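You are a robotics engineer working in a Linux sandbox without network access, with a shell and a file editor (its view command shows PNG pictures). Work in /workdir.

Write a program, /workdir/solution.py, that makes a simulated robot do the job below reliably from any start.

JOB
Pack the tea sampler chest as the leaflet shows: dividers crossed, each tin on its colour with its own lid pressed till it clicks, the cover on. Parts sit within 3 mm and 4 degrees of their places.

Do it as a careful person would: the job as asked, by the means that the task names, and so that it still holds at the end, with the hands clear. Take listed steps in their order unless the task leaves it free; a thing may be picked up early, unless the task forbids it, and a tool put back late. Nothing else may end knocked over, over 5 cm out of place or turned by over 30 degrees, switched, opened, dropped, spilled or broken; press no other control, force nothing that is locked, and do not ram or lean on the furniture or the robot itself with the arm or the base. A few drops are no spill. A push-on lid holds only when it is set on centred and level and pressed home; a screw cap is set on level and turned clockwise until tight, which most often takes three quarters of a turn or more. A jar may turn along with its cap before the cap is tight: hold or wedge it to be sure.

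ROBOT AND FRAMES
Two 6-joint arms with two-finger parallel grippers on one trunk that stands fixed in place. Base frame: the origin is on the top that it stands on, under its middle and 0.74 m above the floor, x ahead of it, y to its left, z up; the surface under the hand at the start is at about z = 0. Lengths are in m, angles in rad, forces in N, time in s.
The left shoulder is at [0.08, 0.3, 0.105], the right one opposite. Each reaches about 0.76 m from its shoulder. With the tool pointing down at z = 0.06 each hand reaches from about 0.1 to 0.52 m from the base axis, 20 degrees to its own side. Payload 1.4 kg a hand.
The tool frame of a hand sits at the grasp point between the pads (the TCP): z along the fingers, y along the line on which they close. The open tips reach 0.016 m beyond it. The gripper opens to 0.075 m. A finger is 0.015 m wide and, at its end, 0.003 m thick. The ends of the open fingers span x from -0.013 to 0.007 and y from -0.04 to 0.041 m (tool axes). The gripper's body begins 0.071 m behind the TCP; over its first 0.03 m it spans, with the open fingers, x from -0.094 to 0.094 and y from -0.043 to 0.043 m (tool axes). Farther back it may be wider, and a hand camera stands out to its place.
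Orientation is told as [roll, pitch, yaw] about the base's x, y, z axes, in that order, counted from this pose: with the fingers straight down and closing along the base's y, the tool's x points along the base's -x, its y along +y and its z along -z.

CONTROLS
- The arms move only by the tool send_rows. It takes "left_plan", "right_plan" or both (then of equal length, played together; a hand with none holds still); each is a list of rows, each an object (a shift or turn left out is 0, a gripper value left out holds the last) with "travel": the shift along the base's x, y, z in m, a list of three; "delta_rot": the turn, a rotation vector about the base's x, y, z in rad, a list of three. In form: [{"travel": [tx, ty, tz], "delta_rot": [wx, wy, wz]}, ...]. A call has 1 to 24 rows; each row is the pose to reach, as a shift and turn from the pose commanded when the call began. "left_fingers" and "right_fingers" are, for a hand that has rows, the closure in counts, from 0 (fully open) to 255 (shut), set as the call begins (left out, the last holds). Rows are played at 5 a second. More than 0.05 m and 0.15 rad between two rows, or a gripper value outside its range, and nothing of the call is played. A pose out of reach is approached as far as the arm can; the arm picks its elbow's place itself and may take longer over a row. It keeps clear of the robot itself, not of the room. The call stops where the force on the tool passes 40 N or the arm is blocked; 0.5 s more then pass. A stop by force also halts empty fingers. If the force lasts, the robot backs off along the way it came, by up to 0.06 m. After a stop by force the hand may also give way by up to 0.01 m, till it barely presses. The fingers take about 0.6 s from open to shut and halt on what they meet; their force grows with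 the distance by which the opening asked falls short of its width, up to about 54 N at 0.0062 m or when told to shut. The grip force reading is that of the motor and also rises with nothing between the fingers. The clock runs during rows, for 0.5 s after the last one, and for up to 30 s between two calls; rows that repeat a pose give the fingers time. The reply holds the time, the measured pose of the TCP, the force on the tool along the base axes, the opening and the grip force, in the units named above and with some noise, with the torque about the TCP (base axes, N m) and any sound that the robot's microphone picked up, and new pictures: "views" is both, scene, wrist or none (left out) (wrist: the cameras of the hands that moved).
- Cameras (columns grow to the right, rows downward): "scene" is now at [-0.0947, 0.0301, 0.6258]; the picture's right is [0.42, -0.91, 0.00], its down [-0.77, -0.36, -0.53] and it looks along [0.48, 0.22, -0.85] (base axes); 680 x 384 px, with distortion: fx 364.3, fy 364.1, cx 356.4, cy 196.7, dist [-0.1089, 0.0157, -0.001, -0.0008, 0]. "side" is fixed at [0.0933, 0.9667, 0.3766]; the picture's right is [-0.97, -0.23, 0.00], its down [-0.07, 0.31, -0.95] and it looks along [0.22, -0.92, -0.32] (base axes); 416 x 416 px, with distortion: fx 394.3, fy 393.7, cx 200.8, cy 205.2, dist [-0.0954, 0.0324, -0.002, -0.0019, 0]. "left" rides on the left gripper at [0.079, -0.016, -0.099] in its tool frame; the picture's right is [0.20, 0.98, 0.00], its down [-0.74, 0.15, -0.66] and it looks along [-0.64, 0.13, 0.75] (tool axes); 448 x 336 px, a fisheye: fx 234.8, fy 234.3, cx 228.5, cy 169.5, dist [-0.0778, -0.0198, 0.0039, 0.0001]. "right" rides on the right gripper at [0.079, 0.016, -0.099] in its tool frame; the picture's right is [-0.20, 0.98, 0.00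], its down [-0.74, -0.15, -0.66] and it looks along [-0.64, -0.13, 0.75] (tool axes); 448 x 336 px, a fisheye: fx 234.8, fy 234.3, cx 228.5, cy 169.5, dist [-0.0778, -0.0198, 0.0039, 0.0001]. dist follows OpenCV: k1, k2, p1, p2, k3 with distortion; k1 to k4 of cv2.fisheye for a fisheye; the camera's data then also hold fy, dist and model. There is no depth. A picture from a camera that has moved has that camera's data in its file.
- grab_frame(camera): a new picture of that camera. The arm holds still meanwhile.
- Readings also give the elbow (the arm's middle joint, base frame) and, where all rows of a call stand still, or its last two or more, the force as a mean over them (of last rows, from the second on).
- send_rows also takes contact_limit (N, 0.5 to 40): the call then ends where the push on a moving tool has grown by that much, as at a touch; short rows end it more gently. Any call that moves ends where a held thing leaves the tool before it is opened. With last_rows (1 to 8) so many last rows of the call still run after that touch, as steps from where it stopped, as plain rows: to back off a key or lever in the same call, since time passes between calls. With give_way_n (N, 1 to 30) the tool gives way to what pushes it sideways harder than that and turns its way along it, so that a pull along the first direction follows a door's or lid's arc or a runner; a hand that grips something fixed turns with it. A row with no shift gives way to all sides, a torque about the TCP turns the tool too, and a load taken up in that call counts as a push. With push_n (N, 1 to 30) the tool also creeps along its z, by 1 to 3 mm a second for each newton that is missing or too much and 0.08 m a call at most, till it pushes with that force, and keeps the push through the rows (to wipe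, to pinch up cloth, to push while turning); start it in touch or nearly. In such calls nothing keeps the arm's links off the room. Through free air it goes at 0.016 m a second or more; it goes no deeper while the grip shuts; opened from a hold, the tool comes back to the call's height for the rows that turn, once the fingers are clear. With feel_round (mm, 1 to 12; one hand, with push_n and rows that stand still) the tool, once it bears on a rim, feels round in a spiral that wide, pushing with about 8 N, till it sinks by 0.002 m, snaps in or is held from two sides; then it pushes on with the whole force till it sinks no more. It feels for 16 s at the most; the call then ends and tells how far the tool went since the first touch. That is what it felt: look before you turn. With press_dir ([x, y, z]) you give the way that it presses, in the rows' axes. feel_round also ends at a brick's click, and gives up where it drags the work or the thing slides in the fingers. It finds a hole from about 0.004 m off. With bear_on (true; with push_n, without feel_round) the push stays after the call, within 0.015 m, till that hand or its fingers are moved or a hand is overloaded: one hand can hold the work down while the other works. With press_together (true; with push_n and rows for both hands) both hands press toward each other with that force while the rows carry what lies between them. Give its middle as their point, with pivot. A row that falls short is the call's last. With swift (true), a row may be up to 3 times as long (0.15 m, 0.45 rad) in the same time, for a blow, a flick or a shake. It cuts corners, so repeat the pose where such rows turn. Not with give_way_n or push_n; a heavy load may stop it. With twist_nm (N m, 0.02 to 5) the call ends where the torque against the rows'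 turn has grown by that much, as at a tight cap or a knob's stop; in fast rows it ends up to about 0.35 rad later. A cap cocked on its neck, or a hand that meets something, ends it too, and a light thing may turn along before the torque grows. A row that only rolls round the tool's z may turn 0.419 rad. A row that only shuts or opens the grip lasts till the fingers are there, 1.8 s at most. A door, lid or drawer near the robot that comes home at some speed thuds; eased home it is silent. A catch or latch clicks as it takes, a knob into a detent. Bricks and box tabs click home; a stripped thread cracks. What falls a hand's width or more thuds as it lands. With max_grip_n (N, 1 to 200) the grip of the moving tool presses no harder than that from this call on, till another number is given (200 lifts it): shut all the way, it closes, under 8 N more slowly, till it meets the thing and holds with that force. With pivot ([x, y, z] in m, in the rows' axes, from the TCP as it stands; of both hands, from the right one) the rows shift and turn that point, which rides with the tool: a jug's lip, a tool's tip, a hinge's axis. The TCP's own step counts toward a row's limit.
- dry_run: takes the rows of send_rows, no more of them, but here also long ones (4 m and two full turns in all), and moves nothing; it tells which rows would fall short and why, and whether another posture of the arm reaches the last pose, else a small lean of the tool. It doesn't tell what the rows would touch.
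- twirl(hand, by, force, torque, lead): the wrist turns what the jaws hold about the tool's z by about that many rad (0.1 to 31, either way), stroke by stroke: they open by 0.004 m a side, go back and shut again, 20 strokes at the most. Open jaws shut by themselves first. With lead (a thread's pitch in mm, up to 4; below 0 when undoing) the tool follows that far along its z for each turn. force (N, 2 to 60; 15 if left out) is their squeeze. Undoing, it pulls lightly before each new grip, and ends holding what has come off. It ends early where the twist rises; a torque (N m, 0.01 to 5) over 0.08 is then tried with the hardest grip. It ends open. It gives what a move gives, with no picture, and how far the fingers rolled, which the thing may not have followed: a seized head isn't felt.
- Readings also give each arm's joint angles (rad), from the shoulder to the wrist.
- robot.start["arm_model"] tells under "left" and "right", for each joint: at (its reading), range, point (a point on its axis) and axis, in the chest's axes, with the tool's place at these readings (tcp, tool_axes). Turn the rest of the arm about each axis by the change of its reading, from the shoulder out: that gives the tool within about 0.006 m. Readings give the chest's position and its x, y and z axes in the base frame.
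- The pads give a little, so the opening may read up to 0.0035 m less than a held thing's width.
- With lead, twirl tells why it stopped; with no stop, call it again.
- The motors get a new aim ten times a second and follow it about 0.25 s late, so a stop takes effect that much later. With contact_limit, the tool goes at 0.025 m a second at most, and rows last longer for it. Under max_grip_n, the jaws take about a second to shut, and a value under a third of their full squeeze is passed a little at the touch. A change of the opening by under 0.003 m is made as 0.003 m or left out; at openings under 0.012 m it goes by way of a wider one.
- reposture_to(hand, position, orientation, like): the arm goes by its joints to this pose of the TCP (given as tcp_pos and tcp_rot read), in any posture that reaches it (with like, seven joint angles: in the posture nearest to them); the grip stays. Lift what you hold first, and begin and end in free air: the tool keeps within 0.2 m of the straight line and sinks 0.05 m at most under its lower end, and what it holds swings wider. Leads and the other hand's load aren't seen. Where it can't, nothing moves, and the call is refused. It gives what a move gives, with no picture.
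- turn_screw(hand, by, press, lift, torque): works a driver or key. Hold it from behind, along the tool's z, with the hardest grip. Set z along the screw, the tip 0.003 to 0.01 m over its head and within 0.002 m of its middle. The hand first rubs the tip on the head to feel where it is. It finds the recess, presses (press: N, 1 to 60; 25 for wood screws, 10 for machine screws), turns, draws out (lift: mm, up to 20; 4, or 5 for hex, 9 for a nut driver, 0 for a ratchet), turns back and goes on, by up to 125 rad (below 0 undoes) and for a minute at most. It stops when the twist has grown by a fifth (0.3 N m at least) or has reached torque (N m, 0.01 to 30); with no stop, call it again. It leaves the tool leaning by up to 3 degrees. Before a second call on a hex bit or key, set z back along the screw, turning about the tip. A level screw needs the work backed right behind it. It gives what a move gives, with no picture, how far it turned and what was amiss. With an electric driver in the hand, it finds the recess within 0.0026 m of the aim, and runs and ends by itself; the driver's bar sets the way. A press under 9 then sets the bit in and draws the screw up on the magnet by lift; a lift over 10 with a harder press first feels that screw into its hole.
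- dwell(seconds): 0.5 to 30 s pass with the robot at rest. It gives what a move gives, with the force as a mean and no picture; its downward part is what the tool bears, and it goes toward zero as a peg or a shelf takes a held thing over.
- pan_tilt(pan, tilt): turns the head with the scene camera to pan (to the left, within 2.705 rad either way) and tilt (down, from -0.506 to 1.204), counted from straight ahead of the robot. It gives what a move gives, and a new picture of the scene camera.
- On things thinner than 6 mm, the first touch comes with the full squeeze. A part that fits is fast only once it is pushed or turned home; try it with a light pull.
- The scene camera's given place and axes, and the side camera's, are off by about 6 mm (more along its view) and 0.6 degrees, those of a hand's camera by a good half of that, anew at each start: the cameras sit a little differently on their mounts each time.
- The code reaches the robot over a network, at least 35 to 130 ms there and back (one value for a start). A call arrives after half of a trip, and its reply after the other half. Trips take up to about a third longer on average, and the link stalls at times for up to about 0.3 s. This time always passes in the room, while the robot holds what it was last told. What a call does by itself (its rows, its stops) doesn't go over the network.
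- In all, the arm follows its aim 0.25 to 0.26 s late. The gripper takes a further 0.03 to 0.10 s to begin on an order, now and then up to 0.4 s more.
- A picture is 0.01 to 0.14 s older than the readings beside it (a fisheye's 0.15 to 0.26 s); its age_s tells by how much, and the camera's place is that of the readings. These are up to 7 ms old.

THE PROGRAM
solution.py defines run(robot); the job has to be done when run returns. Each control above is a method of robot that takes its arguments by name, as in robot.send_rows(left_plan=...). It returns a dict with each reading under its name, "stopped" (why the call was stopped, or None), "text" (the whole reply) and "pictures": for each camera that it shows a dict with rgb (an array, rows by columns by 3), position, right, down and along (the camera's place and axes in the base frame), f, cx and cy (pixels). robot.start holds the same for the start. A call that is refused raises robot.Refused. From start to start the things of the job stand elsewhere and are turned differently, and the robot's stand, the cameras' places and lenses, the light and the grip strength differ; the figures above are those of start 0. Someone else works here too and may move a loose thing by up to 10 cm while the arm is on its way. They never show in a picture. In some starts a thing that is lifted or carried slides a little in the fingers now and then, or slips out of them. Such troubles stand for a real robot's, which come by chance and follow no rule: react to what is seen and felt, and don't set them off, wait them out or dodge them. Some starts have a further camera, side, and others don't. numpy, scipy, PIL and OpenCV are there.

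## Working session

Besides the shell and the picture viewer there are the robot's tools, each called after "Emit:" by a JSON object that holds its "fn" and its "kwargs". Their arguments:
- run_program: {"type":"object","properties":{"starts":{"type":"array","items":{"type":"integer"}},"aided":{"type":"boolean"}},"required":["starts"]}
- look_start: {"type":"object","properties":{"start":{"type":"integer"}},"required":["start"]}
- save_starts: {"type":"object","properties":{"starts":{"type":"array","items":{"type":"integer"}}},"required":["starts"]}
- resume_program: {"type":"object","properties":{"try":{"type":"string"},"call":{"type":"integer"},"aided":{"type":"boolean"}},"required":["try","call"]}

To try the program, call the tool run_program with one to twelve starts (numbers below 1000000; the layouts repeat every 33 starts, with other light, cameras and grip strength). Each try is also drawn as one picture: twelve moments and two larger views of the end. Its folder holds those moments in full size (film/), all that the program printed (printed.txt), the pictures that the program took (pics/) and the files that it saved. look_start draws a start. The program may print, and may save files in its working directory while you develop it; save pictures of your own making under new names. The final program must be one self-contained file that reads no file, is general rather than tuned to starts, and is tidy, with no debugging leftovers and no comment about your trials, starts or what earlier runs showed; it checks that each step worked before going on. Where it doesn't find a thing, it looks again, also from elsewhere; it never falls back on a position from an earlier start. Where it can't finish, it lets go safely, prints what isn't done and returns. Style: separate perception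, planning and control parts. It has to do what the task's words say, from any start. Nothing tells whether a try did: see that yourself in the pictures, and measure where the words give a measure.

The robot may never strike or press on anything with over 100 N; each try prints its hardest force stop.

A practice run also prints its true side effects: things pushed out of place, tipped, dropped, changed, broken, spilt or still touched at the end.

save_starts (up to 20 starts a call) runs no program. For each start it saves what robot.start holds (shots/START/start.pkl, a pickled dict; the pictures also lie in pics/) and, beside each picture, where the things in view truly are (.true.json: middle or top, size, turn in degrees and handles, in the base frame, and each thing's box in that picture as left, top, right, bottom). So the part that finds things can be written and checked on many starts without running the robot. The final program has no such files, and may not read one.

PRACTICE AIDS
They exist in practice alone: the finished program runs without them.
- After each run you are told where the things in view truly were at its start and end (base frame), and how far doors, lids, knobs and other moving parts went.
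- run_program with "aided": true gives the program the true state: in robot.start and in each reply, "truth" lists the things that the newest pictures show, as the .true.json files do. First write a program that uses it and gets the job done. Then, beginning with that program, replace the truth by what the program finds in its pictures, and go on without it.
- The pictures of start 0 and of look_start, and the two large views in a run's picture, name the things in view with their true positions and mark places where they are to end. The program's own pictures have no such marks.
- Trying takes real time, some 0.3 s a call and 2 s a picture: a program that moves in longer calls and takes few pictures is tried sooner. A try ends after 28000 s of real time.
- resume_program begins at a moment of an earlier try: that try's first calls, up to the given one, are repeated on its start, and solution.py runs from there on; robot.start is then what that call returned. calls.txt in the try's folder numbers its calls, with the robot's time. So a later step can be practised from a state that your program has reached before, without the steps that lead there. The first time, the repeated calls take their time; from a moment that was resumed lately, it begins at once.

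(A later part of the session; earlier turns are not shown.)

View /workdir/runs/023_start44/film.png

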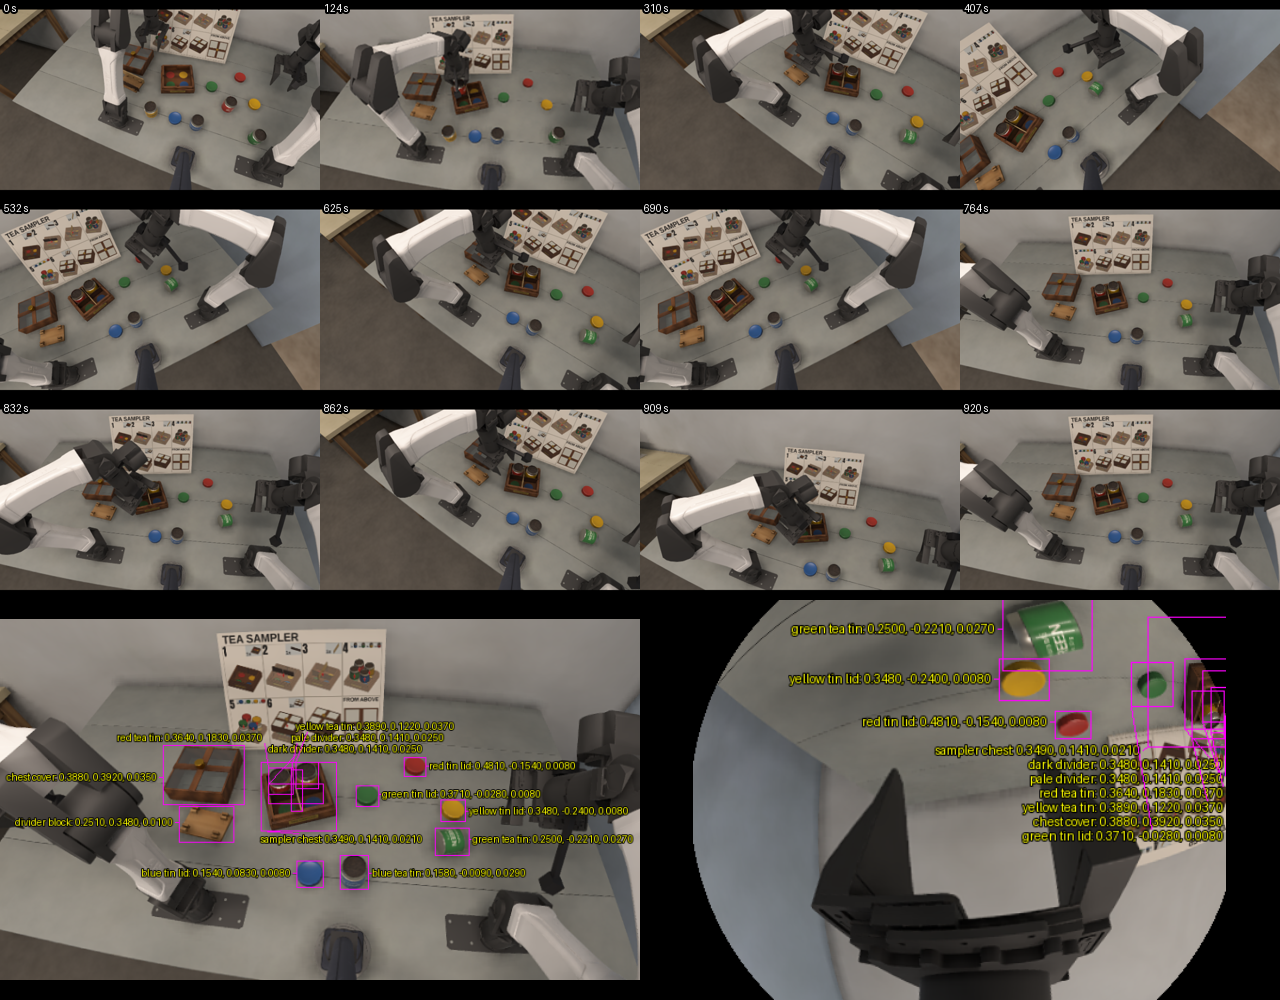

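```bash
cd /workdir && wc -l src/*.py && cat src/a_geometry.py src/b_models.py
```

```text
  238 src/a_geometry.py
  220 src/b_models.py
  374 src/c_vision.py
  231 src/d_world.py
  252 src/e_planning.py
  134 src/f_control.py
  334 src/g_task.py
 1783 total
"""Packs the tea sampler chest: dividers, tins, lids and cover, in the leaflet's order.

The file has five parts: geometry, the models of the robot and the things, perception,
planning and control.  Lengths are in metres, angles in radians, poses are 4 x 4 matrices.
"""
import contextlib
import itertools
from dataclasses import dataclass, field

import cv2
import numpy as np
from scipy.linalg import block_diag
from scipy.ndimage import gaussian_filter1d, maximum_filter1d, uniform_filter1d
from scipy.spatial import ConvexHull
from scipy.spatial.transform import Rotation

# ======================================================================================
# Geometry
# ======================================================================================

MM = 1e-3
DEG = np.pi / 180


def rigid(rotation=None, position=(0, 0, 0)):
    pose = np.eye(4)
    if rotation is not None:
        pose[:3, :3] = rotation
    pose[:3, 3] = position
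    return pose


def shift(x=0.0, y=0.0, z=0.0):
    return rigid(None, (x, y, z))


def turn(axis, angle):
    """A pure turn about the x (0), y (1) or z (2) axis."""
    pose = np.eye(4)
    i, j = (axis + 1) % 3, (axis + 2) % 3
    pose[i, i] = pose[j, j] = np.cos(angle)
    pose[j, i] = np.sin(angle)
    pose[i, j] = -pose[j, i]
    return pose


def upright(x, y, z=0.0, yaw=0.0):
    return shift(x, y, z) @ turn(2, yaw)


def raised(pose, height):
    return shift(z=height) @ pose


def inverse(pose):
    return rigid(pose[:3, :3].T, -pose[:3, :3].T @ pose[:3, 3])


def carry(pose, points):
    return np.asarray(points) @ pose[:3, :3].T + pose[:3, 3]


def rotvec(rotation):
    return Rotation.from_matrix(rotation[:3, :3]).as_rotvec()


def from_twist(twist):
    return rigid(Rotation.from_rotvec(twist[3:]).as_matrix(), twist[:3])


def to_twist(pose):
    return np.r_[pose[:3, 3], rotvec(pose)]


def difference(goal, pose):
    """Shift and turn, along the parent's axes, that bring pose to goal."""
    return np.r_[goal[:3, 3] - pose[:3, 3], rotvec(goal[:3, :3] @ pose[:3, :3].T)]


def displaced(pose, step):
    """The pose after a shift and a turn along the parent's axes."""
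    return rigid(Rotation.from_rotvec(step[3:]).as_matrix() @ pose[:3, :3], pose[:3, 3] + step[:3])


def yaw_of(pose):
    return np.arctan2(pose[1, 0], pose[0, 0])


def lean_of(pose):
    return np.arccos(np.clip(pose[2, 2], -1, 1))


def wrap(angle, period=2 * np.pi):
    return (angle + period / 2) % period - period / 2


def norm(vectors):
    return np.linalg.norm(vectors, axis=-1)


def unit(vectors):
    return vectors / (norm(vectors)[..., None] + 1e-12)


class Hull:
    """A convex solid, given by its corners."""

    def __init__(self, corners, material, edged=True):
        self.corners = np.array(corners, float)
        self.material, self.top, self.edged = material, material, edged
        self.planes = np.unique(ConvexHull(self.corners).equations.round(7), axis=0)
        self.samples = self._edge_samples()
        self.wire = self.samples[:, :3]

    def _edge_samples(self):
        on_face = np.abs(self.corners @ self.planes[:, :3].T + self.planes[:, 3]) < 1e-6
        rows = []
        for i, j in itertools.combinations(range(len(self.corners)), 2):
            faces = np.flatnonzero(on_face[i] & on_face[j])
            if len(faces) >= 2:
                a, b = self.corners[i], self.corners[j]
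                count = max(2, int(norm(b - a) / (2.5 * MM)))
                rows += [np.r_[a + (b - a) * (k + 0.5) / count, unit(b - a), faces[:2]]
                         for k in range(count)]
        return np.array(rows)

    def edges(self, eye):
        """Points and tangents on the edges that face the eye."""
        if not self.edged:
            return np.zeros((0, 3)), np.zeros((0, 3))
        facing = self.planes[:, :3] @ eye + self.planes[:, 3] > 0
        front = facing[self.samples[:, 6:].astype(int)].any(1)
        return self.samples[front, :3], self.samples[front, 3:6]

    def hit(self, eye, rays):
        """Distance along each ray (inf for a miss) and the surface normal there."""
        rate = rays @ self.planes[:, :3].T
        rate[np.abs(rate) < 1e-9] = 1e-9
        reach = -(self.planes[:, :3] @ eye + self.planes[:, 3]) / rate
        entering = np.where(rate < 0, reach, -np.inf)
        face = entering.argmax(1)
        near = entering[np.arange(len(rays)), face]
        far = np.where(rate > 0, reach, np.inf).min(1)
        return np.where((near < far) & (near > 0), near, np.inf), self.planes[face, :3]

    def gap(self, points):
        """Signed distance of points from the solid (a lower bound near corners)."""
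        return (points @ self.planes[:, :3].T + self.planes[:, 3]).max(1)


def box(x, y, z, material, edged=True):
    """A box from three (low, high) spans in millimetres."""
    return Hull(np.array(list(itertools.product(x, y, z))) * MM, material, edged)


class Drum:
    """An upright cylinder; the sizes are given in millimetres."""

    def __init__(self, radius, z, material, top=None, at=(0, 0), edged=True):
        self.radius, self.low, self.high = radius * MM, z[0] * MM, z[1] * MM
        self.centre = np.array(at) * MM
        self.material, self.top, self.edged = material, top or material, edged
        angles = np.linspace(0, 2 * np.pi, max(24, int(self.radius * 2800)), endpoint=False)
        self.radial = np.c_[np.cos(angles), np.sin(angles), 0 * angles]
        self.wire = np.vstack([self.radial * self.radius + [*self.centre, height] for height in (self.low, self.high)])

    def edges(self, eye):
        if not self.edged:
            return np.zeros((0, 3)), np.zeros((0, 3))
        ring = self.radial * self.radius + [*self.centre, 0]
        tangents = np.cross([0, 0, 1], self.radial)
        points, directions = [ring + [0, 0, self.high]], [tangents]
        towards = eye[:2] - self.centre
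        if self.high - self.low > MM and norm(towards) > self.radius:
            front = self.radial[:, :2] @ towards > self.radius
            points.append(ring[front] + [0, 0, self.low])
            directions.append(tangents[front])
            heights = np.arange(self.low + 1.5 * MM, self.high - MM, 2.5 * MM)
            for side in (-1, 1):
                angle = np.arctan2(towards[1], towards[0]) + side * np.arccos(self.radius / norm(towards))
                foot = self.centre + self.radius * np.array([np.cos(angle), np.sin(angle)])
                points.append(np.c_[np.tile(foot, (len(heights), 1)), heights])
                directions.append(np.tile([0.0, 0.0, 1.0], (len(heights), 1)))
        return np.vstack(points), np.vstack(directions)

    def hit(self, eye, rays):
        offset = eye[:2] - self.centre
        a = (rays[:, :2] ** 2).sum(1) + 1e-12
        b = rays[:, :2] @ offset
        disc = b * b - a * (offset @ offset - self.radius ** 2)
        root = np.sqrt(np.maximum(disc, 0))
        rise = np.where(np.abs(rays[:, 2]) < 1e-9, 1e-9, rays[:, 2])
        caps = np.sort(np.c_[(self.low - eye[2]) / rise, (self.high - eye[2]) / rise], 1)
        wall = (-b - root) / a
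        near, far = np.maximum(wall, caps[:, 0]), np.minimum((-b + root) / a, caps[:, 1])
        radial = np.c_[(offset + rays[:, :2] * wall[:, None]) / self.radius, 0 * a]
        normals = np.where((wall > caps[:, 0])[:, None], radial, np.c_[0 * a, 0 * a, -np.sign(rise)])
        return np.where((disc > 0) & (near < far) & (near > 0), near, np.inf), normals

    def gap(self, points):
        side = norm(points[:, :2] - self.centre) - self.radius
        cap = np.maximum(self.low - points[:, 2], points[:, 2] - self.high)
        return np.where((side > 0) & (cap > 0), np.hypot(side, cap), np.maximum(side, cap))


class Body:
    """Solids that move together; its pose is counted from its parent, or from the base."""

    def __init__(self, name, solids=(), pose=None, parent=None):
        self.name, self.solids, self.parent = name, list(solids), parent
        self.pose = np.eye(4) if pose is None else pose
        wire = np.vstack([solid.wire for solid in solids]) if solids else np.zeros((1, 3))
        self.middle = (wire.min(0) + wire.max(0)) / 2
        self.size = norm(wire - self.middle).max() + MM
        self.points = wire[::1 + int(self.size / 0.04)]

    def world(self):
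        return self.pose if self.parent is None else self.parent.world() @ self.pose

    def rides_on(self, other):
        return self is other or (self.parent is not None and self.parent.rides_on(other))

    def attach(self, parent):
        """Changes the parent and keeps the place."""
        world = self.world()
        self.parent = parent
        self.pose = world if parent is None else inverse(parent.world()) @ world

    def gap(self, points, pose=None):
        """Signed distance of points from the body, where it stands or at another pose."""
        local = carry(inverse(self.world() if pose is None else pose), points)
        gaps = norm(local - self.middle) - self.size
        near = gaps < 0.04
        if near.any():
            gaps[near] = np.min([solid.gap(local[near]) for solid in self.solids], axis=0)
        return gaps


# ======================================================================================
# Models: the arms, the hands and the things
# ======================================================================================

SIDES = {"left": 1, "right": -1}
TOOL_DOWN = rigid(np.diag([-1.0, 1.0, -1.0]))
OPEN_WIDTH = 0.075
PAD = shift(1.5 * MM, 0, 13 * MM)
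REST = {"left": (1.3, -0.15, 0.1, -0.45, 0, 0), "right": (0, -0.75, 0.55, -0.35, 0, 0)}


class Kinematics:
    """One arm. Its angles are: swing, shoulder, elbow, wrist pitch, wrist roll, tool turn;
    all are zero with the upper arm upright, the forearm ahead and the tool down."""

    UPPER, FORE, DROP = 0.264, np.array([0.245, 0.0, 0.06]), 0.074
    SHOULDER, TOOL = np.array([0.02, 0.0, 0.105]), np.array([0.044, 0.0, 0.1663])
    AXES = (2, 1, 1, 1, 0, 2)
    LOW = np.array([-2.5, -1.536, -1.1, -3.107, -1.536, -2.059])
    HIGH = np.array([2.5, 2.059, 1.483, -0.035, 1.536, 2.059])

    def __init__(self, side):
        self.base = np.array([0.06, 0.3 * SIDES[side], 0.0])
        self.links = [rigid(None, step) for step in (
            self.base, self.SHOULDER, (0, 0, self.UPPER), self.FORE, (0, 0, -self.DROP), (0, 0, 0))]
        self.flange = TOOL_DOWN @ rigid(None, self.TOOL)

    def frames(self, angles):
        """The frames after each joint, then the tool's."""
        frames, pose = [], np.eye(4)
        for link, axis, angle in zip(self.links, self.AXES, angles):
            pose = pose @ link @ turn(axis, angle)
            frames.append(pose)
        return frames + [pose @ self.flange]

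    def forward(self, angles):
        return self.frames(angles)[-1]

    def jacobian(self, angles):
        """Shift and turn of the tool, along the base's axes, for each joint."""
        frames = self.frames(angles)
        axes = np.array([frame[:3, axis] for frame, axis in zip(frames, self.AXES)])
        levers = frames[-1][:3, 3] - np.array([frame[:3, 3] for frame in frames[:-1]])
        return np.c_[np.cross(axes, levers), axes].T

    def solve(self, pose):
        """The angles for a tool pose, or None where the arm is too short."""
        wrist = pose[:3, 3] - pose[:3, :3] @ self.TOOL - self.base
        swing = np.arctan2(wrist[1], wrist[0])
        back = turn(2, -swing)[:3, :3]
        hand = back @ pose[:3, :3] @ TOOL_DOWN[:3, :3]
        pitch = np.arctan2(hand[0, 2], hand[2, 2])
        roll = -np.arcsin(np.clip(hand[1, 2], -1, 1))
        spin = np.arctan2(hand[1, 0], hand[1, 1])
        x, _, z = back @ wrist + self.DROP * np.array([np.sin(pitch), 0, np.cos(pitch)]) - self.SHOULDER
        span, fore = np.hypot(x, z), norm(self.FORE)
        if not 0.05 < span < self.UPPER + fore - 0.002:
            return None
        shoulder = np.arctan2(x, z) - np.arccos((span ** 2 + self.UPPER ** 2 - fore ** 2) / (2 * span * self.UPPER))
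        forearm = np.arctan2(self.FORE[2], self.FORE[0]) - np.arctan2(
            z - self.UPPER * np.cos(shoulder), x - self.UPPER * np.sin(shoulder))
        return np.array([swing, shoulder, forearm - shoulder, pitch - forearm, roll, spin])

    def room(self, angles):
        """How far the tightest joint is from its end."""
        if angles is None:
            return -1.0
        return min((angles - self.LOW).min(), (self.HIGH - angles).min())


# A finger in the tool's frame, in millimetres: z, back x, front x, inner y, outer y.
FINGER = np.array([[15.5, -4.0, 7.0, 0.07, 3.5],
                   [-0.4, -18.0, 5.4, 0.13, 5.2],
                   [-48.6, -64.0, 6.9, 3.7, 23.1],
                   [-71.0, -70.0, 6.9, 3.7, 23.2]])


def finger_solids(sign):
    def corners(row):
        z, back, front, inner, outer = row
        return [(x, sign * y, z) for x in (back, front) for y in (inner, outer)]
    return [Hull(np.array(corners(a) + corners(b)) * MM, "finger") for a, b in zip(FINGER, FINGER[1:])]


def palm_solids(mount):
    """The gripper's rail, its motor, and the camera on its stalk."""
    def block(x, y, z):
        return np.array(list(itertools.product(x, y, z))) * MM
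    camera = carry(mount, block((-14, 14), (-14, 14), (-28, -1)))
    stalk = np.vstack([block((-10,), (-10, 10), (-135, -112)), carry(mount, block((-9, 9), (-9, 9), (-22, -6)))])
    return [box((-80, 12), (-62, 62), (-105, -66), "hidden", edged=False),
            box((-80, -5), (-35, 35), (-185, -105), "hidden", edged=False),
            Hull(camera, "hidden", edged=False), Hull(stalk, "hidden", edged=False)]


def link_solids():
    """Rough boxes round the links that follow each joint."""
    spans = [[((-38, 52), (-40, 40), (0, 135))],
             [((-30, 30), (-34, 34), (-20, 220)), ((-36, 36), (-44, 44), (220, 300))],
             [((-30, 70), (-42, 42), (-5, 90)), ((70, 275), (-32, 32), (30, 90))],
             [((-35, 75), (-35, 35), (-105, 30))], [], []]
    return [[box(*span, "hidden", edged=False) for span in link] for link in spans]


def camera_mount(side):
    right, along = np.array([0.2035 * SIDES[side], 0.9791, 0]), np.array([-0.643, 0.1336 * SIDES[side], 0.7541])
    axes = Rotation.from_matrix(np.array([right, np.cross(along, right), along]).T).as_matrix()
    return rigid(axes, (0.0793, -0.016 * SIDES[side], -0.0993))


def mast_solids():
    """The foot of the head's pole, and the pole, which leans back."""
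    pole = [(x + back, y, z) for x in (-22, 22) for y in (-22, 22) for back, z in ((0, 150), (-50, 420))]
    return [Drum(46, (0, 65), "hidden", edged=False), Drum(32, (65, 150), "hidden", edged=False),
            Hull(np.array(pole) * MM, "hidden", edged=False)]


def foot_solids():
    """A wedge round an arm's mounting plate and first motor."""
    corners = [(x, sign * y, z) for x in (-40, 40) for sign in (-1, 1) for y, z in ((105, 0), (105, 8), (36, 62))]
    return [Hull(np.array(corners) * MM, "hidden", edged=False)]


COLOURS = ("red", "yellow", "green", "blue")
FLOOR, LEDGE, RIM = 8 * MM, 29.5 * MM, 42 * MM
SPOTS = {"red": (-32.75, 30.75), "yellow": (32.75, 30.75), "green": (-32.75, -30.75), "blue": (32.75, -30.75)}
DIVIDER_LENGTH = {"dark": 134 * MM, "pale": 126 * MM}
DIVIDER_HEIGHT = 33 * MM
TIN_HEIGHT, LID_HEIGHT, LID_SEAT = 58 * MM, 15 * MM, 48 * MM


def frame_solids(inner, outer, z, material):
    """Four walls round a rectangle, from its inner and outer half sizes."""
    (a, b), (c, d) = inner, outer
    return [box((-c, c), (b, d), z, material), box((-c, c), (-d, -b), z, material),
            box((a, c), (-b, b), z, material), box((-c, -a), (-b, b), z, material)]


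def chest_solids():
    return (frame_solids((64.1, 60.1), (72, 68), (8, 41.5), "wood")
            + frame_solids((72, 68), (78, 74), (0.8, 29), "wood")
            + [box((-72, 72), (-68, 68), (0.8, 8), "floor", edged=False)]
            + [Drum(21, (8, 8.3), colour, at=SPOTS[colour]) for colour in COLOURS])


def cover_solids():
    return (frame_solids((73.2, 69.2), (77.7, 73.7), (0.3, 45.9), "wood")
            + [box((-73.2, 73.2), (-69.2, 69.2), (44, 45.8), "glass", edged=False),
               box((-77, 77), (-9, 9), (45.8, 48.7), "wood"), box((-9, 9), (-73, 73), (45.8, 48.7), "wood"),
               Drum(5, (48.7, 56), "brass", edged=False), Drum(11.8, (56.2, 68.2), "brass")])


def tin_solids(colour):
    return [Drum(27.1, (0.6, 45.8), colour + " label", top="steel"), Drum(25.5, (45.8, 57.2), "steel", edged=False),
            Drum(23.25, (57.9, 58.0), "tea")]


def lid_solids(colour):
    return [Drum(27.5, (0.0, 12.0), colour), Drum(26.0, (12.0, 15.0), colour)]


def divider_solids(shade):
    half = DIVIDER_LENGTH[shade] / MM / 2 - 0.35
    return [box((-half, half), (-1.55, 1.55), (0.5, 32.6), shade)]


def block_solids():
    lugs = [box((x - 8, x + 8), (y + side * 2, y + side * 7), (8, 20), "block")
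            for x in (-42, 42) for y in (-26, 26) for side in (-1, 1)]
    return [box((-54.4, 54.4), (-35.7, 35.7), (0.2, 8), "block")] + lugs


def leaflet_solids():
    """Eight pictures on a board that leans back on a stand; it faces its own -y."""
    def plate(x, up, thickness, material, edged):
        corners = np.array(list(itertools.product(x, thickness, up))) * MM
        return Hull(carry(shift(0, -0.095) @ turn(0, -28 * DEG), corners), material, edged)
    panels = [plate((x - 36, x + 36), (up - 24, up + 24), (-0.5, 0), "print", False)
              for x in (-155, -52, 52, 155) for up in (60, 182)]
    stand = [(x, y, z) for x in (-195, 195) for y, z in ((-90, 0), (90, 0), (0, 170))]
    return panels + [plate((-210, 210), (0, 300), (0, 2), "paper", True),
                     Hull(np.array(stand) * MM, "hidden", edged=False)]


@dataclass(frozen=True)
class Kind:
    """What the things of one kind share."""
    period: float               # the turn after which they look the same; 0 if they are round
    height: float
    grip_depth: float = 0.0     # how far below the top the pads hold them
    grip_width: float = 0.0
    entry: float = 0.0          # how far above its seat a thing begins to need exact aim
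    play: float = 0.0           # how exact that aim has to be
    plain: float = 0.58         # the share of its edges that a picture has to show


LEAFLET, CHEST, BLOCK = Kind(2 * np.pi, 0.265), Kind(2 * np.pi, RIM), Kind(2 * np.pi, 0.02)
DIVIDER = Kind(np.pi, DIVIDER_HEIGHT, 13 * MM, 3 * MM, RIM - FLOOR, 0.5 * MM, 0.48)
TIN = Kind(0.0, TIN_HEIGHT, 16 * MM, 54 * MM, RIM - FLOOR, 1.0 * MM)
LID = Kind(0.0, LID_HEIGHT, 8.5 * MM, 55 * MM, TIN_HEIGHT - LID_SEAT, 0.6 * MM)
COVER = Kind(np.pi, 69 * MM, 9 * MM, 24 * MM, RIM - LEDGE, 0.6 * MM)


class Thing(Body):
    def __init__(self, name, kind, solids, pose=None, parent=None):
        super().__init__(name, solids, pose, parent)
        self.kind, self.known, self.lost, self.clicked = kind, False, False, False


def make_things():
    """All things by name, in the order in which they are looked for."""
    things = [Thing("chest", CHEST, chest_solids()), Thing("cover", COVER, cover_solids()),
              Thing("block", BLOCK, block_solids()), Thing("leaflet", LEAFLET, leaflet_solids())]
    things += [Thing(shade + " divider", DIVIDER, divider_solids(shade), shift(0, y, FLOOR), things[2])
               for shade, y in (("dark", -0.026), ("pale", 0.026))]
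    things += [Thing(colour + " tin", TIN, tin_solids(colour)) for colour in COLOURS]
    things += [Thing(colour + " lid", LID, lid_solids(colour)) for colour in COLOURS]
    return {thing.name: thing for thing in things}
```

```bash
cd /workdir && cat src/c_vision.py
```

```text
# ======================================================================================
# Perception: pictures, colours and the fitting of models to edges
# ======================================================================================

# Log colours against the table top: red over green, blue over green, brightness; then how
# widely the hue and the brightness stray.
MATERIALS = {
    "table": (0.0, 0.0, -0.1, 0.05, 0.35), "hidden": (0.0, 0.0, -1.0, 0.3, 1.0),
    "finger": (0.02, 0.02, -0.95, 0.06, 0.4), "paper": (0.04, -0.04, 0.25, 0.06, 0.3),
    "red": (0.95, -0.11, -0.7, 0.07, 0.4), "yellow": (0.26, -1.18, -0.4, 0.07, 0.4),
    "green": (-0.52, -0.46, -0.7, 0.08, 0.4), "blue": (-0.44, 0.47, -0.6, 0.08, 0.4),
    "red label": (0.7, -0.09, -0.68, 0.08, 0.55), "yellow label": (0.24, -0.92, -0.55, 0.08, 0.55),
    "green label": (-0.38, -0.34, -0.75, 0.09, 0.55), "blue label": (-0.3, 0.37, -0.65, 0.09, 0.55),
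    "wood": (0.41, -0.31, -0.85, 0.06, 0.5), "floor": (0.43, -0.36, -0.85, 0.06, 0.45),
    "block": (0.28, -0.36, -0.6, 0.06, 0.4), "pale": (0.2, -0.37, -0.3, 0.06, 0.4),
    "dark": (0.23, -0.16, -1.1, 0.1, 0.55), "brass": (0.29, -1.05, -0.8, 0.1, 0.6),
    "glass": (0.0, 0.01, -0.4, 0.08, 0.35), "steel": (0.03, -0.04, -0.2, 0.1, 0.5),
    "tea": (0.12, -0.04, -0.98, 0.07, 0.35), "print": (0.26, -0.23, -0.65, 0.07, 0.6),
}
MATERIAL_INDEX = {name: index for index, name in enumerate(MATERIALS)}
MATERIAL_TABLE = np.array(list(MATERIALS.values()), np.float32)
TABLE, HIDDEN = MATERIAL_INDEX["table"], MATERIAL_INDEX["hidden"]


def likeness(tones, material):
    """How well log colours suit a material (an index, or one per colour), from 0 to 1."""
    u, v, light, hue_spread, light_spread = np.moveaxis(MATERIAL_TABLE[material], -1, 0)
    strength = np.hypot(u, v)
    cos, sin = np.cos(np.arctan2(v, u)), np.sin(np.arctan2(v, u))
    along = np.arcsinh((tones[..., 0] * cos + tones[..., 1] * sin) / 0.12) - np.arcsinh(strength / 0.12)
    along = along * np.hypot(0.12, strength) / (hue_spread + 0.27 * strength)
    across = (tones[..., 1] * cos - tones[..., 0] * sin) / (hue_spread + 0.04 * strength)
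    misfit = along ** 2 + across ** 2 + ((tones[..., 2] - light) / light_spread) ** 2
    return (1 + misfit / 8) ** -4


class Picture:
    """One camera picture with its lens, its stated pose and its white balance."""

    def __init__(self, shot):
        self.rgb = np.asarray(shot["rgb"], np.float32)
        self.focal = np.array([shot["f"], shot.get("fy", shot["f"])])
        self.centre = np.array([shot["cx"], shot["cy"]])
        self.dist = np.r_[shot.get("dist", []), np.zeros(5)][:5]
        self.fisheye = shot.get("model") == "fisheye"
        axes = np.array([shot["right"], shot["down"], shot["along"]], float).T
        self.pose = rigid(Rotation.from_matrix(axes).as_matrix(), shot["position"])
        logs = np.log(self.rgb[::3, ::3].reshape(-1, 3) + 6)
        logs = logs[logs.mean(1) > np.percentile(logs.mean(1), 35)]
        casts = logs - logs.mean(1, keepdims=True)
        cast = np.zeros(3)
        for width in (0.15, 0.08, 0.05):
            grey = np.abs(casts - cast).max(1) < width
            cast = np.median(casts[grey], 0) if grey.any() else cast
        self.white = (cast + np.percentile(logs[grey].mean(1) if grey.any() else logs, 35)).astype(np.float32)

    def tones(self, rgb):
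        logs = np.log(np.maximum(rgb, 0) + 6) - self.white
        return np.stack([logs[..., 0] - logs[..., 1], logs[..., 2] - logs[..., 1], logs.mean(-1)], -1)

    def project(self, points):
        """Pixels of points that are given in the camera's frame."""
        k = self.dist
        if self.fisheye:
            radius = norm(points[..., :2]) + 1e-12
            angle = np.minimum(np.arctan2(radius, points[..., 2]), 1.6)
            square = angle ** 2
            scale = angle * (1 + square * (k[0] + square * (k[1] + square * (k[2] + square * k[3])))) / radius
            return points[..., :2] * scale[..., None] * self.focal + self.centre
        flat = points[..., :2] / np.maximum(points[..., 2:], 1e-3)
        x, y, square = flat[..., 0], flat[..., 1], np.minimum((flat ** 2).sum(-1), 2.5)
        skew = np.stack([2 * k[2] * x * y + k[3] * (square + 2 * x * x),
                         2 * k[3] * x * y + k[2] * (square + 2 * y * y)], -1) * (square < 2.5)[..., None]
        scale = 1 + square * (k[0] + square * (k[1] + square * k[4]))
        return (flat * scale[..., None] + skew) * self.focal + self.centre

    def shows(self, pixels, border=3):
        height, width = self.rgb.shape[:2]
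        inside = ((pixels > border) & (pixels < [width - 1 - border, height - 1 - border])).all(-1)
        if self.fisheye:
            inside &= norm(pixels - self.centre) < 0.95 * self.focal[0] - border
        return inside

    def sample(self, pixels, image=None):
        pixels = pixels.astype(np.float32)
        return cv2.remap(self.rgb if image is None else image, pixels[..., 0], pixels[..., 1],
                         cv2.INTER_LINEAR, borderMode=cv2.BORDER_REPLICATE)


def cast_rays(bodies, camera, rays):
    """For rays in the camera's frame: the distance, material, body, solid and upward part of
    the normal of the first thing that each meets."""
    count = len(rays)
    depth, material = np.full(count, np.inf), np.full(count, TABLE)
    owner, part, facing_up = np.full(count, -1), np.full(count, -1), np.ones(count)
    for index, body in enumerate(bodies):
        world = body.world()
        view = inverse(world) @ camera
        eye, local = view[:3, 3], rays @ view[:3, :3].T
        offset = body.middle - eye
        near = np.flatnonzero(offset @ offset - np.maximum(local @ offset, 0) ** 2 < body.size ** 2)
        for number, solid in enumerate(body.solids if len(near) else ()):
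            reach, normals = solid.hit(eye, local[near])
            first = reach < depth[near]
            chosen, normals = near[first], normals[first]
            depth[chosen], owner[chosen], part[chosen] = reach[first], index, number
            material[chosen] = np.where(normals[:, 2] > 0.9, MATERIAL_INDEX[solid.top], MATERIAL_INDEX[solid.material])
            facing_up[chosen] = normals @ world[2, :3]
    return depth, material, owner, part, facing_up


class Outline:
    """The edges of some bodies that a camera should see, with the materials on both their sides."""

    SIDE_STEP = 1.6

    def __init__(self, picture, camera, bodies, wanted):
        self.picture, self.camera, self.bodies = picture, camera, bodies
        rows = []
        for body in wanted:
            view = inverse(camera.world()) @ body.world()
            for number, solid in enumerate(body.solids):
                points, tangents = solid.edges(inverse(view)[:3, 3])
                rows.append(np.c_[carry(view, points), tangents @ view[:3, :3].T,
                                  np.tile([bodies.index(body), number], (len(points), 1))])
        rows = np.vstack(rows)
        across = np.cross(unit(rows[:, :3]), rows[:, 3:6])
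        keep = picture.shows(picture.project(rows[:, :3]), 4) & (rows[:, 2] > 0.01) & (norm(across) > 0.25)
        points, across, owner, part = rows[keep, :3], unit(across[keep]), *rows[keep, 6:].T.astype(int)
        rays, distance = unit(points), norm(points)
        step = across * self.SIDE_STEP / picture.focal[0]
        cast = cast_rays(bodies, camera.world(), unit(np.vstack([rays - step, rays + step, rays])))
        depth, material, met, met_part, facing_up = (np.reshape(values, (3, -1)) for values in cast)
        own = (met[:2] == owner) & (met_part[:2] == part)
        covered = (depth[:2] < distance - 4 * MM) & (met[:2] != owner)
        contrast = norm((MATERIAL_TABLE[material[0], :3] - MATERIAL_TABLE[material[1], :3]) * [1, 1, 0.5])
        brighter = np.where(contrast < 0.15, np.round(facing_up[1] - facing_up[0]), 0)
        crease = (brighter != 0) & own.all(0) & (material[0] == MATERIAL_INDEX["wood"])
        keep = ((depth[2] > distance - 1.2 * MM) & own.any(0) & ~covered.any(0)
                & (material[:2] != HIDDEN).all(0) & ((contrast >= 0.15) | crease))
        self.points, self.owner = points[keep], owner[keep]
        self.material, self.brighter, self.behind = material[:2, keep], brighter[keep], (met[:2] != owner)[:, keep]
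        self.bleed = np.clip(2 * (MATERIAL_TABLE[self.material[0], 2] - MATERIAL_TABLE[self.material[1], 2]), -1, 1)
        self.plainness = np.clip(contrast[keep] / 0.55, 0.5, 1) ** 2
        self.pixels = picture.project(self.points)
        slopes = np.stack([picture.project(self.points + 1e-5 * axis) - self.pixels for axis in np.eye(3)], -1) / 1e-5
        along = unit(np.einsum("nij,nj->ni", slopes, np.cross(across[keep], rays[keep])))
        self.normals = np.c_[along[:, 1], -along[:, 0]]
        self.normals *= np.sign(np.einsum("ni,nij,nj->n", self.normals, slopes, across[keep]))[:, None]
        self.pull = np.einsum("ni,nij->nj", self.normals, slopes)

    def jacobian(self, coordinates):
        """How many pixels each edge point moves along its normal for each (node, axis)."""
        twists, eye = {}, inverse(self.camera.world())
        for node in {node for node, _ in coordinates}:
            moves = np.array([body.rides_on(node) for body in self.bodies])[self.owner] * 1.0 - self.camera.rides_on(node)
            twists[node] = np.zeros((len(self.points), 6))
            if moves.any():
                frame = eye @ node.world()
                lever = np.cross(self.points - frame[:3, 3], self.pull)
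                twists[node] = moves[:, None] * np.c_[self.pull @ frame[:3, :3], lever @ frame[:3, :3]]
        return np.stack([twists[node][:, axis] for node, axis in coordinates], 1)

    def search(self, reach):
        """Offsets along the normals, and how much each looks like the expected edge."""
        offsets = np.arange(-reach - 3, reach + 3.01, 0.5)
        line = self.pixels[:, None] + self.normals[:, None] * offsets[:, None]
        along = np.c_[-self.normals[:, 1], self.normals[:, 0]][:, None]
        profile = np.mean([self.picture.sample(line + k * along) for k in (-1, 0, 1)], axis=0)
        slope = norm(gaussian_filter1d(profile, 1.2, axis=1, order=1))
        smooth = self.picture.tones(uniform_filter1d(profile, 3, axis=1))
        sides = smooth[:, 2:-10], smooth[:, 10:-2]
        own = [likeness(sides[k], self.material[k][:, None]) for k in (0, 1)]
        swapped = [likeness(sides[k], self.material[1 - k][:, None]) for k in (0, 1)]
        for k in (0, 1):
            unlike = 0.3 * (1 - swapped[k] / (own[1 - k] + 1e-6))
            own[k] = np.where(self.behind[k][:, None], np.maximum(own[k], unlike), own[k])
        fit = np.sqrt(own[0] * own[1])
        told = own[0] * own[1] / (own[0] * own[1] + own[0] * swapped[1] + swapped[0] * own[1] + 1e-9)
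        shading = np.clip((sides[1][..., 2] - sides[0][..., 2]) * self.brighter[:, None] / 0.3, 0, 1)
        change = norm(sides[1] - sides[0])
        match = np.sqrt(fit) * np.where(self.brighter[:, None] != 0, 0.7 * shading, np.clip(2.5 * told - 0.7, 0, 1))
        left, middle, right = slope[:, 5:-7], slope[:, 6:-6], slope[:, 7:-5]
        peak = (middle >= left) & (middle > right) & self.picture.shows(line[:, 6:-6])
        fine = 0.25 * (right - left) / np.maximum(2 * middle - left - right, 1e-6)
        score = peak * match * np.clip(change / 0.25, 0, 1) * middle / maximum_filter1d(middle, 7, axis=1).clip(1e-6)
        return offsets[6:-6] + peak * fine, score


def loose(x=0.0, y=0.0, z=0.0, roll=0.0, pitch=0.0, yaw=0.0):
    """Standard deviations along a node's own axes, given in millimetres and degrees."""
    return np.r_[np.array([x, y, z]) * MM, np.array([roll, pitch, yaw]) * DEG]


class Belief:
    """One joint Gaussian over the errors of all poses that are not exactly known."""

    def __init__(self):
        self.coordinates = []
        self.covariance = np.zeros((0, 0))

    def reset(self, node, spread=np.zeros(6)):
        """Forgets what was known of the node's pose and gives it a new uncertainty."""
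        keep = [index for index, (owner, _) in enumerate(self.coordinates) if owner is not node]
        axes = np.flatnonzero(spread)
        self.coordinates = [self.coordinates[index] for index in keep] + [(node, axis) for axis in axes]
        self.covariance = block_diag(self.covariance[np.ix_(keep, keep)], np.diag(spread[axes] ** 2))

    def blur(self, node, spread, frame=np.eye(4)):
        """Adds uncertainty along and about the axes of a frame that rides on the node."""
        axes, lever = frame[:3, :3], np.cross(frame[:3, 3], frame[:3, :3].T).T
        twists = np.block([[axes, lever], [0 * axes, axes]]) * spread
        growth = np.array([twists[axis] * (owner is node) for owner, axis in self.coordinates])
        self.covariance = self.covariance + growth @ growth.T

    def poses(self):
        return {node: node.pose for node, _ in self.coordinates}

    def move(self, origins, errors):
        twists = {node: np.zeros(6) for node in origins}
        for (node, axis), error in zip(self.coordinates, errors):
            twists[node][axis] = error
        for node, twist in twists.items():
            node.pose = origins[node] @ from_twist(twist)


@dataclass
class Fit:
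    """How many edge points of a body were expected in a picture, and how many were found;
    faint edges count for less."""
    expected: float = 0.0
    found: float = 0.0
    accepted: bool = False

    @property
    def share(self):
        return self.found / max(self.expected, 1)


def best_guess(slopes, score):
    """A coarse search, over the likely errors, for the best match of all edge points."""
    generator = np.random.default_rng(0)
    chosen = generator.permutation(len(score))[:350]
    axes = np.linalg.svd(slopes[chosen], full_matrices=False)[2][:6]
    slopes, score = slopes[chosen] @ axes.T, score[chosen]
    size, middle = len(axes), score.shape[1] // 2
    mean, spread = np.zeros(size), 1.3 * np.eye(size)
    for blur in (7, 5, 4, 3, 2.5, 2):
        soft = gaussian_filter1d(maximum_filter1d(score, 3, axis=1), blur, axis=1, mode="constant") * blur
        soft = np.pad(np.minimum(soft, 1.2), ((0, 0), (1, 1)))
        steps = mean + generator.standard_normal((700, size)) @ spread.T
        steps[0], steps[1] = 0, mean
        index = np.clip(np.rint(2 * steps @ slopes.T).astype(int) + middle + 1, 0, soft.shape[1] - 1)
        merit = soft[np.arange(len(soft)), index].mean(1) - 0.004 * (steps ** 2).sum(1)
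        elite = steps[np.argsort(-merit)[:40]]
        mean = elite[:15].mean(0)
        spread = np.linalg.cholesky(np.atleast_2d(np.cov(elite.T)) + 1e-5 * np.eye(size))
    return mean @ axes


def fit_edges(picture, camera, bodies, wanted, belief, least_share=0.6):
    """Corrects the belief so that the edges of the wanted bodies lie on the picture's; if too
    few of them are found there, everything stays as it was."""
    origins, root = belief.poses(), np.linalg.cholesky(belief.covariance)
    state, fit = np.zeros(len(root)), Fit()
    for stage in range(3):
        outline = Outline(picture, camera, bodies, wanted)
        count = len(outline.points)
        if count < 20:
            belief.move(origins, 0 * state)
            return Fit()
        slopes = outline.jacobian(belief.coordinates) @ root
        reach = (int(np.clip(3.5 * norm(slopes).mean() + 2, 4, 30)), 4, 3)[stage]
        offsets, score = outline.search(reach)
        step = np.r_[best_guess(slopes, score) if reach > 4 else 0 * state, 0]
        # One more unknown: blur lets the bright side of each edge bleed into the dark one.
        slopes, state, rows = np.c_[slopes, 0.35 * outline.bleed], np.r_[state, 0], np.arange(count)
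        for width in (2.5, 2.0, 1.5, 1.2, 1.0) if stage < 2 else (1.5, 1.0, 0.8, 0.7, 0.7):
            misses = offsets - (slopes @ step)[:, None]
            merit = score / (1 + (misses / width) ** 2) ** 2
            best = merit.argmax(1)
            weight, miss = merit[rows, best] * min(1.5, 200 / count), misses[rows, best]
            information = slopes.T @ (slopes * weight[:, None]) + np.eye(len(state))
            step = step + np.linalg.solve(information, slopes.T @ (weight * miss) - state - step)
        state = (state + step)[:-1]
        belief.move(origins, root @ state)
    matched = (score[rows, best] > 0.15) & (np.abs(miss) < 1.0)
    fit.expected, fit.found = outline.plainness.sum(), outline.plainness[matched].sum()
    fit.accepted = fit.share >= least_share and norm(state) < 6
    fit.debug, fit.strain = (outline, matched, miss, weight), norm(state)  # DEV
    if fit.accepted:
        belief.covariance = root @ np.linalg.inv(information)[:-1, :-1] @ root.T
    else:
        belief.move(origins, 0 * state)
    return fit


class TableMap:
    """A picture laid flat on the table top, in which things are sought by their colours."""

    CELL, CORNER, SHAPE = 3 * MM, np.array([-0.15, -0.81]), (480, 540)

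    def __init__(self, picture, camera):
        self.camera = camera.world()
        self.rays = self._rays(np.indices(self.SHAPE).transpose(1, 2, 0))
        pixels = picture.project(self.rays)
        self.seen = picture.shows(pixels) & (self.rays[..., 2] > 0.1)
        self.tones = picture.tones(picture.sample(pixels))
        self.layers = {}

    def _rays(self, cells):
        spots = cells * self.CELL + self.CORNER
        return unit(carry(inverse(self.camera), np.concatenate([spots, 0 * spots[..., :1]], -1)))

    def _layer(self, material, width=1):
        if (material, width) not in self.layers:
            layer = (likeness(self.tones, material) * self.seen).astype(np.float32)
            self.layers[material, width] = cv2.blur(layer, (width, width))
        return self.layers[material, width]

    def _seeds(self, thing, known, count):
        """Cells where much of the thing's main colour lies that no known body accounts for."""
        evidence = self._layer(MATERIAL_INDEX[thing.solids[0].material])
        cells = evidence > 0.2
        cells[cells] = cast_rays(known, self.camera, self.rays[cells])[2] < 0
        width = int(1.2 * thing.size / self.CELL)
        evidence = cv2.blur(evidence * cells, (width, width))
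        seeds = []
        while len(seeds) < count and evidence.max() > 0.012:
            seeds.append(np.array(np.unravel_index(evidence.argmax(), self.SHAPE)))
            cv2.circle(evidence, seeds[-1][::-1].tolist(), int(0.9 * width), 0, -1)
        return seeds

    def _match(self, thing, parts, seed):
        """The score and pose of the best match of the thing's colours near a seed."""
        generator = np.random.default_rng(0)
        stride = max(1, int(thing.size / 16 / self.CELL))
        eye, shrink = self.camera[:3, 3], 1 - thing.middle[2] / self.camera[2, 3]
        centre = eye[:2] + (seed * self.CELL + self.CORNER - eye[:2]) * shrink
        half = int((thing.size + norm(centre - eye[:2]) / eye[2] * thing.middle[2]) / shrink / self.CELL / stride) + 2
        cells = seed + (np.indices((2 * half + 1,) * 2).reshape(2, -1).T - half) * stride
        rays, slides = self._rays(cells), (np.indices((25, 25)).reshape(2, -1).T - 12) * stride
        best = 0.0, None
        for yaw in np.arange(0, thing.kind.period + 1e-3, 10 * DEG):
            thing.pose = upright(*centre, 0, yaw)
            depth, material = cast_rays(parts, self.camera, rays)[:2]
            shown = (material != TABLE) & (material != HIDDEN)
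            if shown.sum() <= 4 * (material == HIDDEN).sum():
                continue
            near = cv2.dilate(shown.reshape(2 * half + 1, -1).astype(np.uint8), np.ones((5, 5), np.uint8)).ravel() > 0
            gain = np.where(shown, eye[2] / -(rays @ self.camera[2, :3] * depth), 1 / shrink)
            score, total = 0, 0
            for index in np.unique(material[shown]):
                unlike = near & (likeness(MATERIAL_TABLE[:, :3], index) < 0.3)[material]
                weight = (material == index).sum() ** 0.4
                total += weight
                for sign, mask in ((1, material == index), (-1, unlike)):
                    chosen = generator.permutation(np.flatnonzero(mask))[:70]
                    if len(chosen):
                        spots = (cells[chosen] + slides[:, None] * gain[chosen, None]).astype(np.float32)
                        values = cv2.remap(self._layer(index, stride), spots[..., 1], spots[..., 0], cv2.INTER_NEAREST)
                        score = score + sign * weight * values.mean(1)
            if score.max() / total > best[0]:
                best = score.max() / total, upright(*(centre + slides[score.argmax()] * self.CELL), 0, yaw)
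        return best

    def candidates(self, thing, parts, known):
        """Likely poses of a thing, with the parts that ride on it, the best first."""
        pose = thing.pose
        matches = [self._match(thing, parts, seed) for seed in self._seeds(thing, known, 3 if thing.kind.period else 6)]
        thing.pose = pose
        return sorted((match for match in matches if match[0] > 0.1), key=lambda match: -match[0])
```

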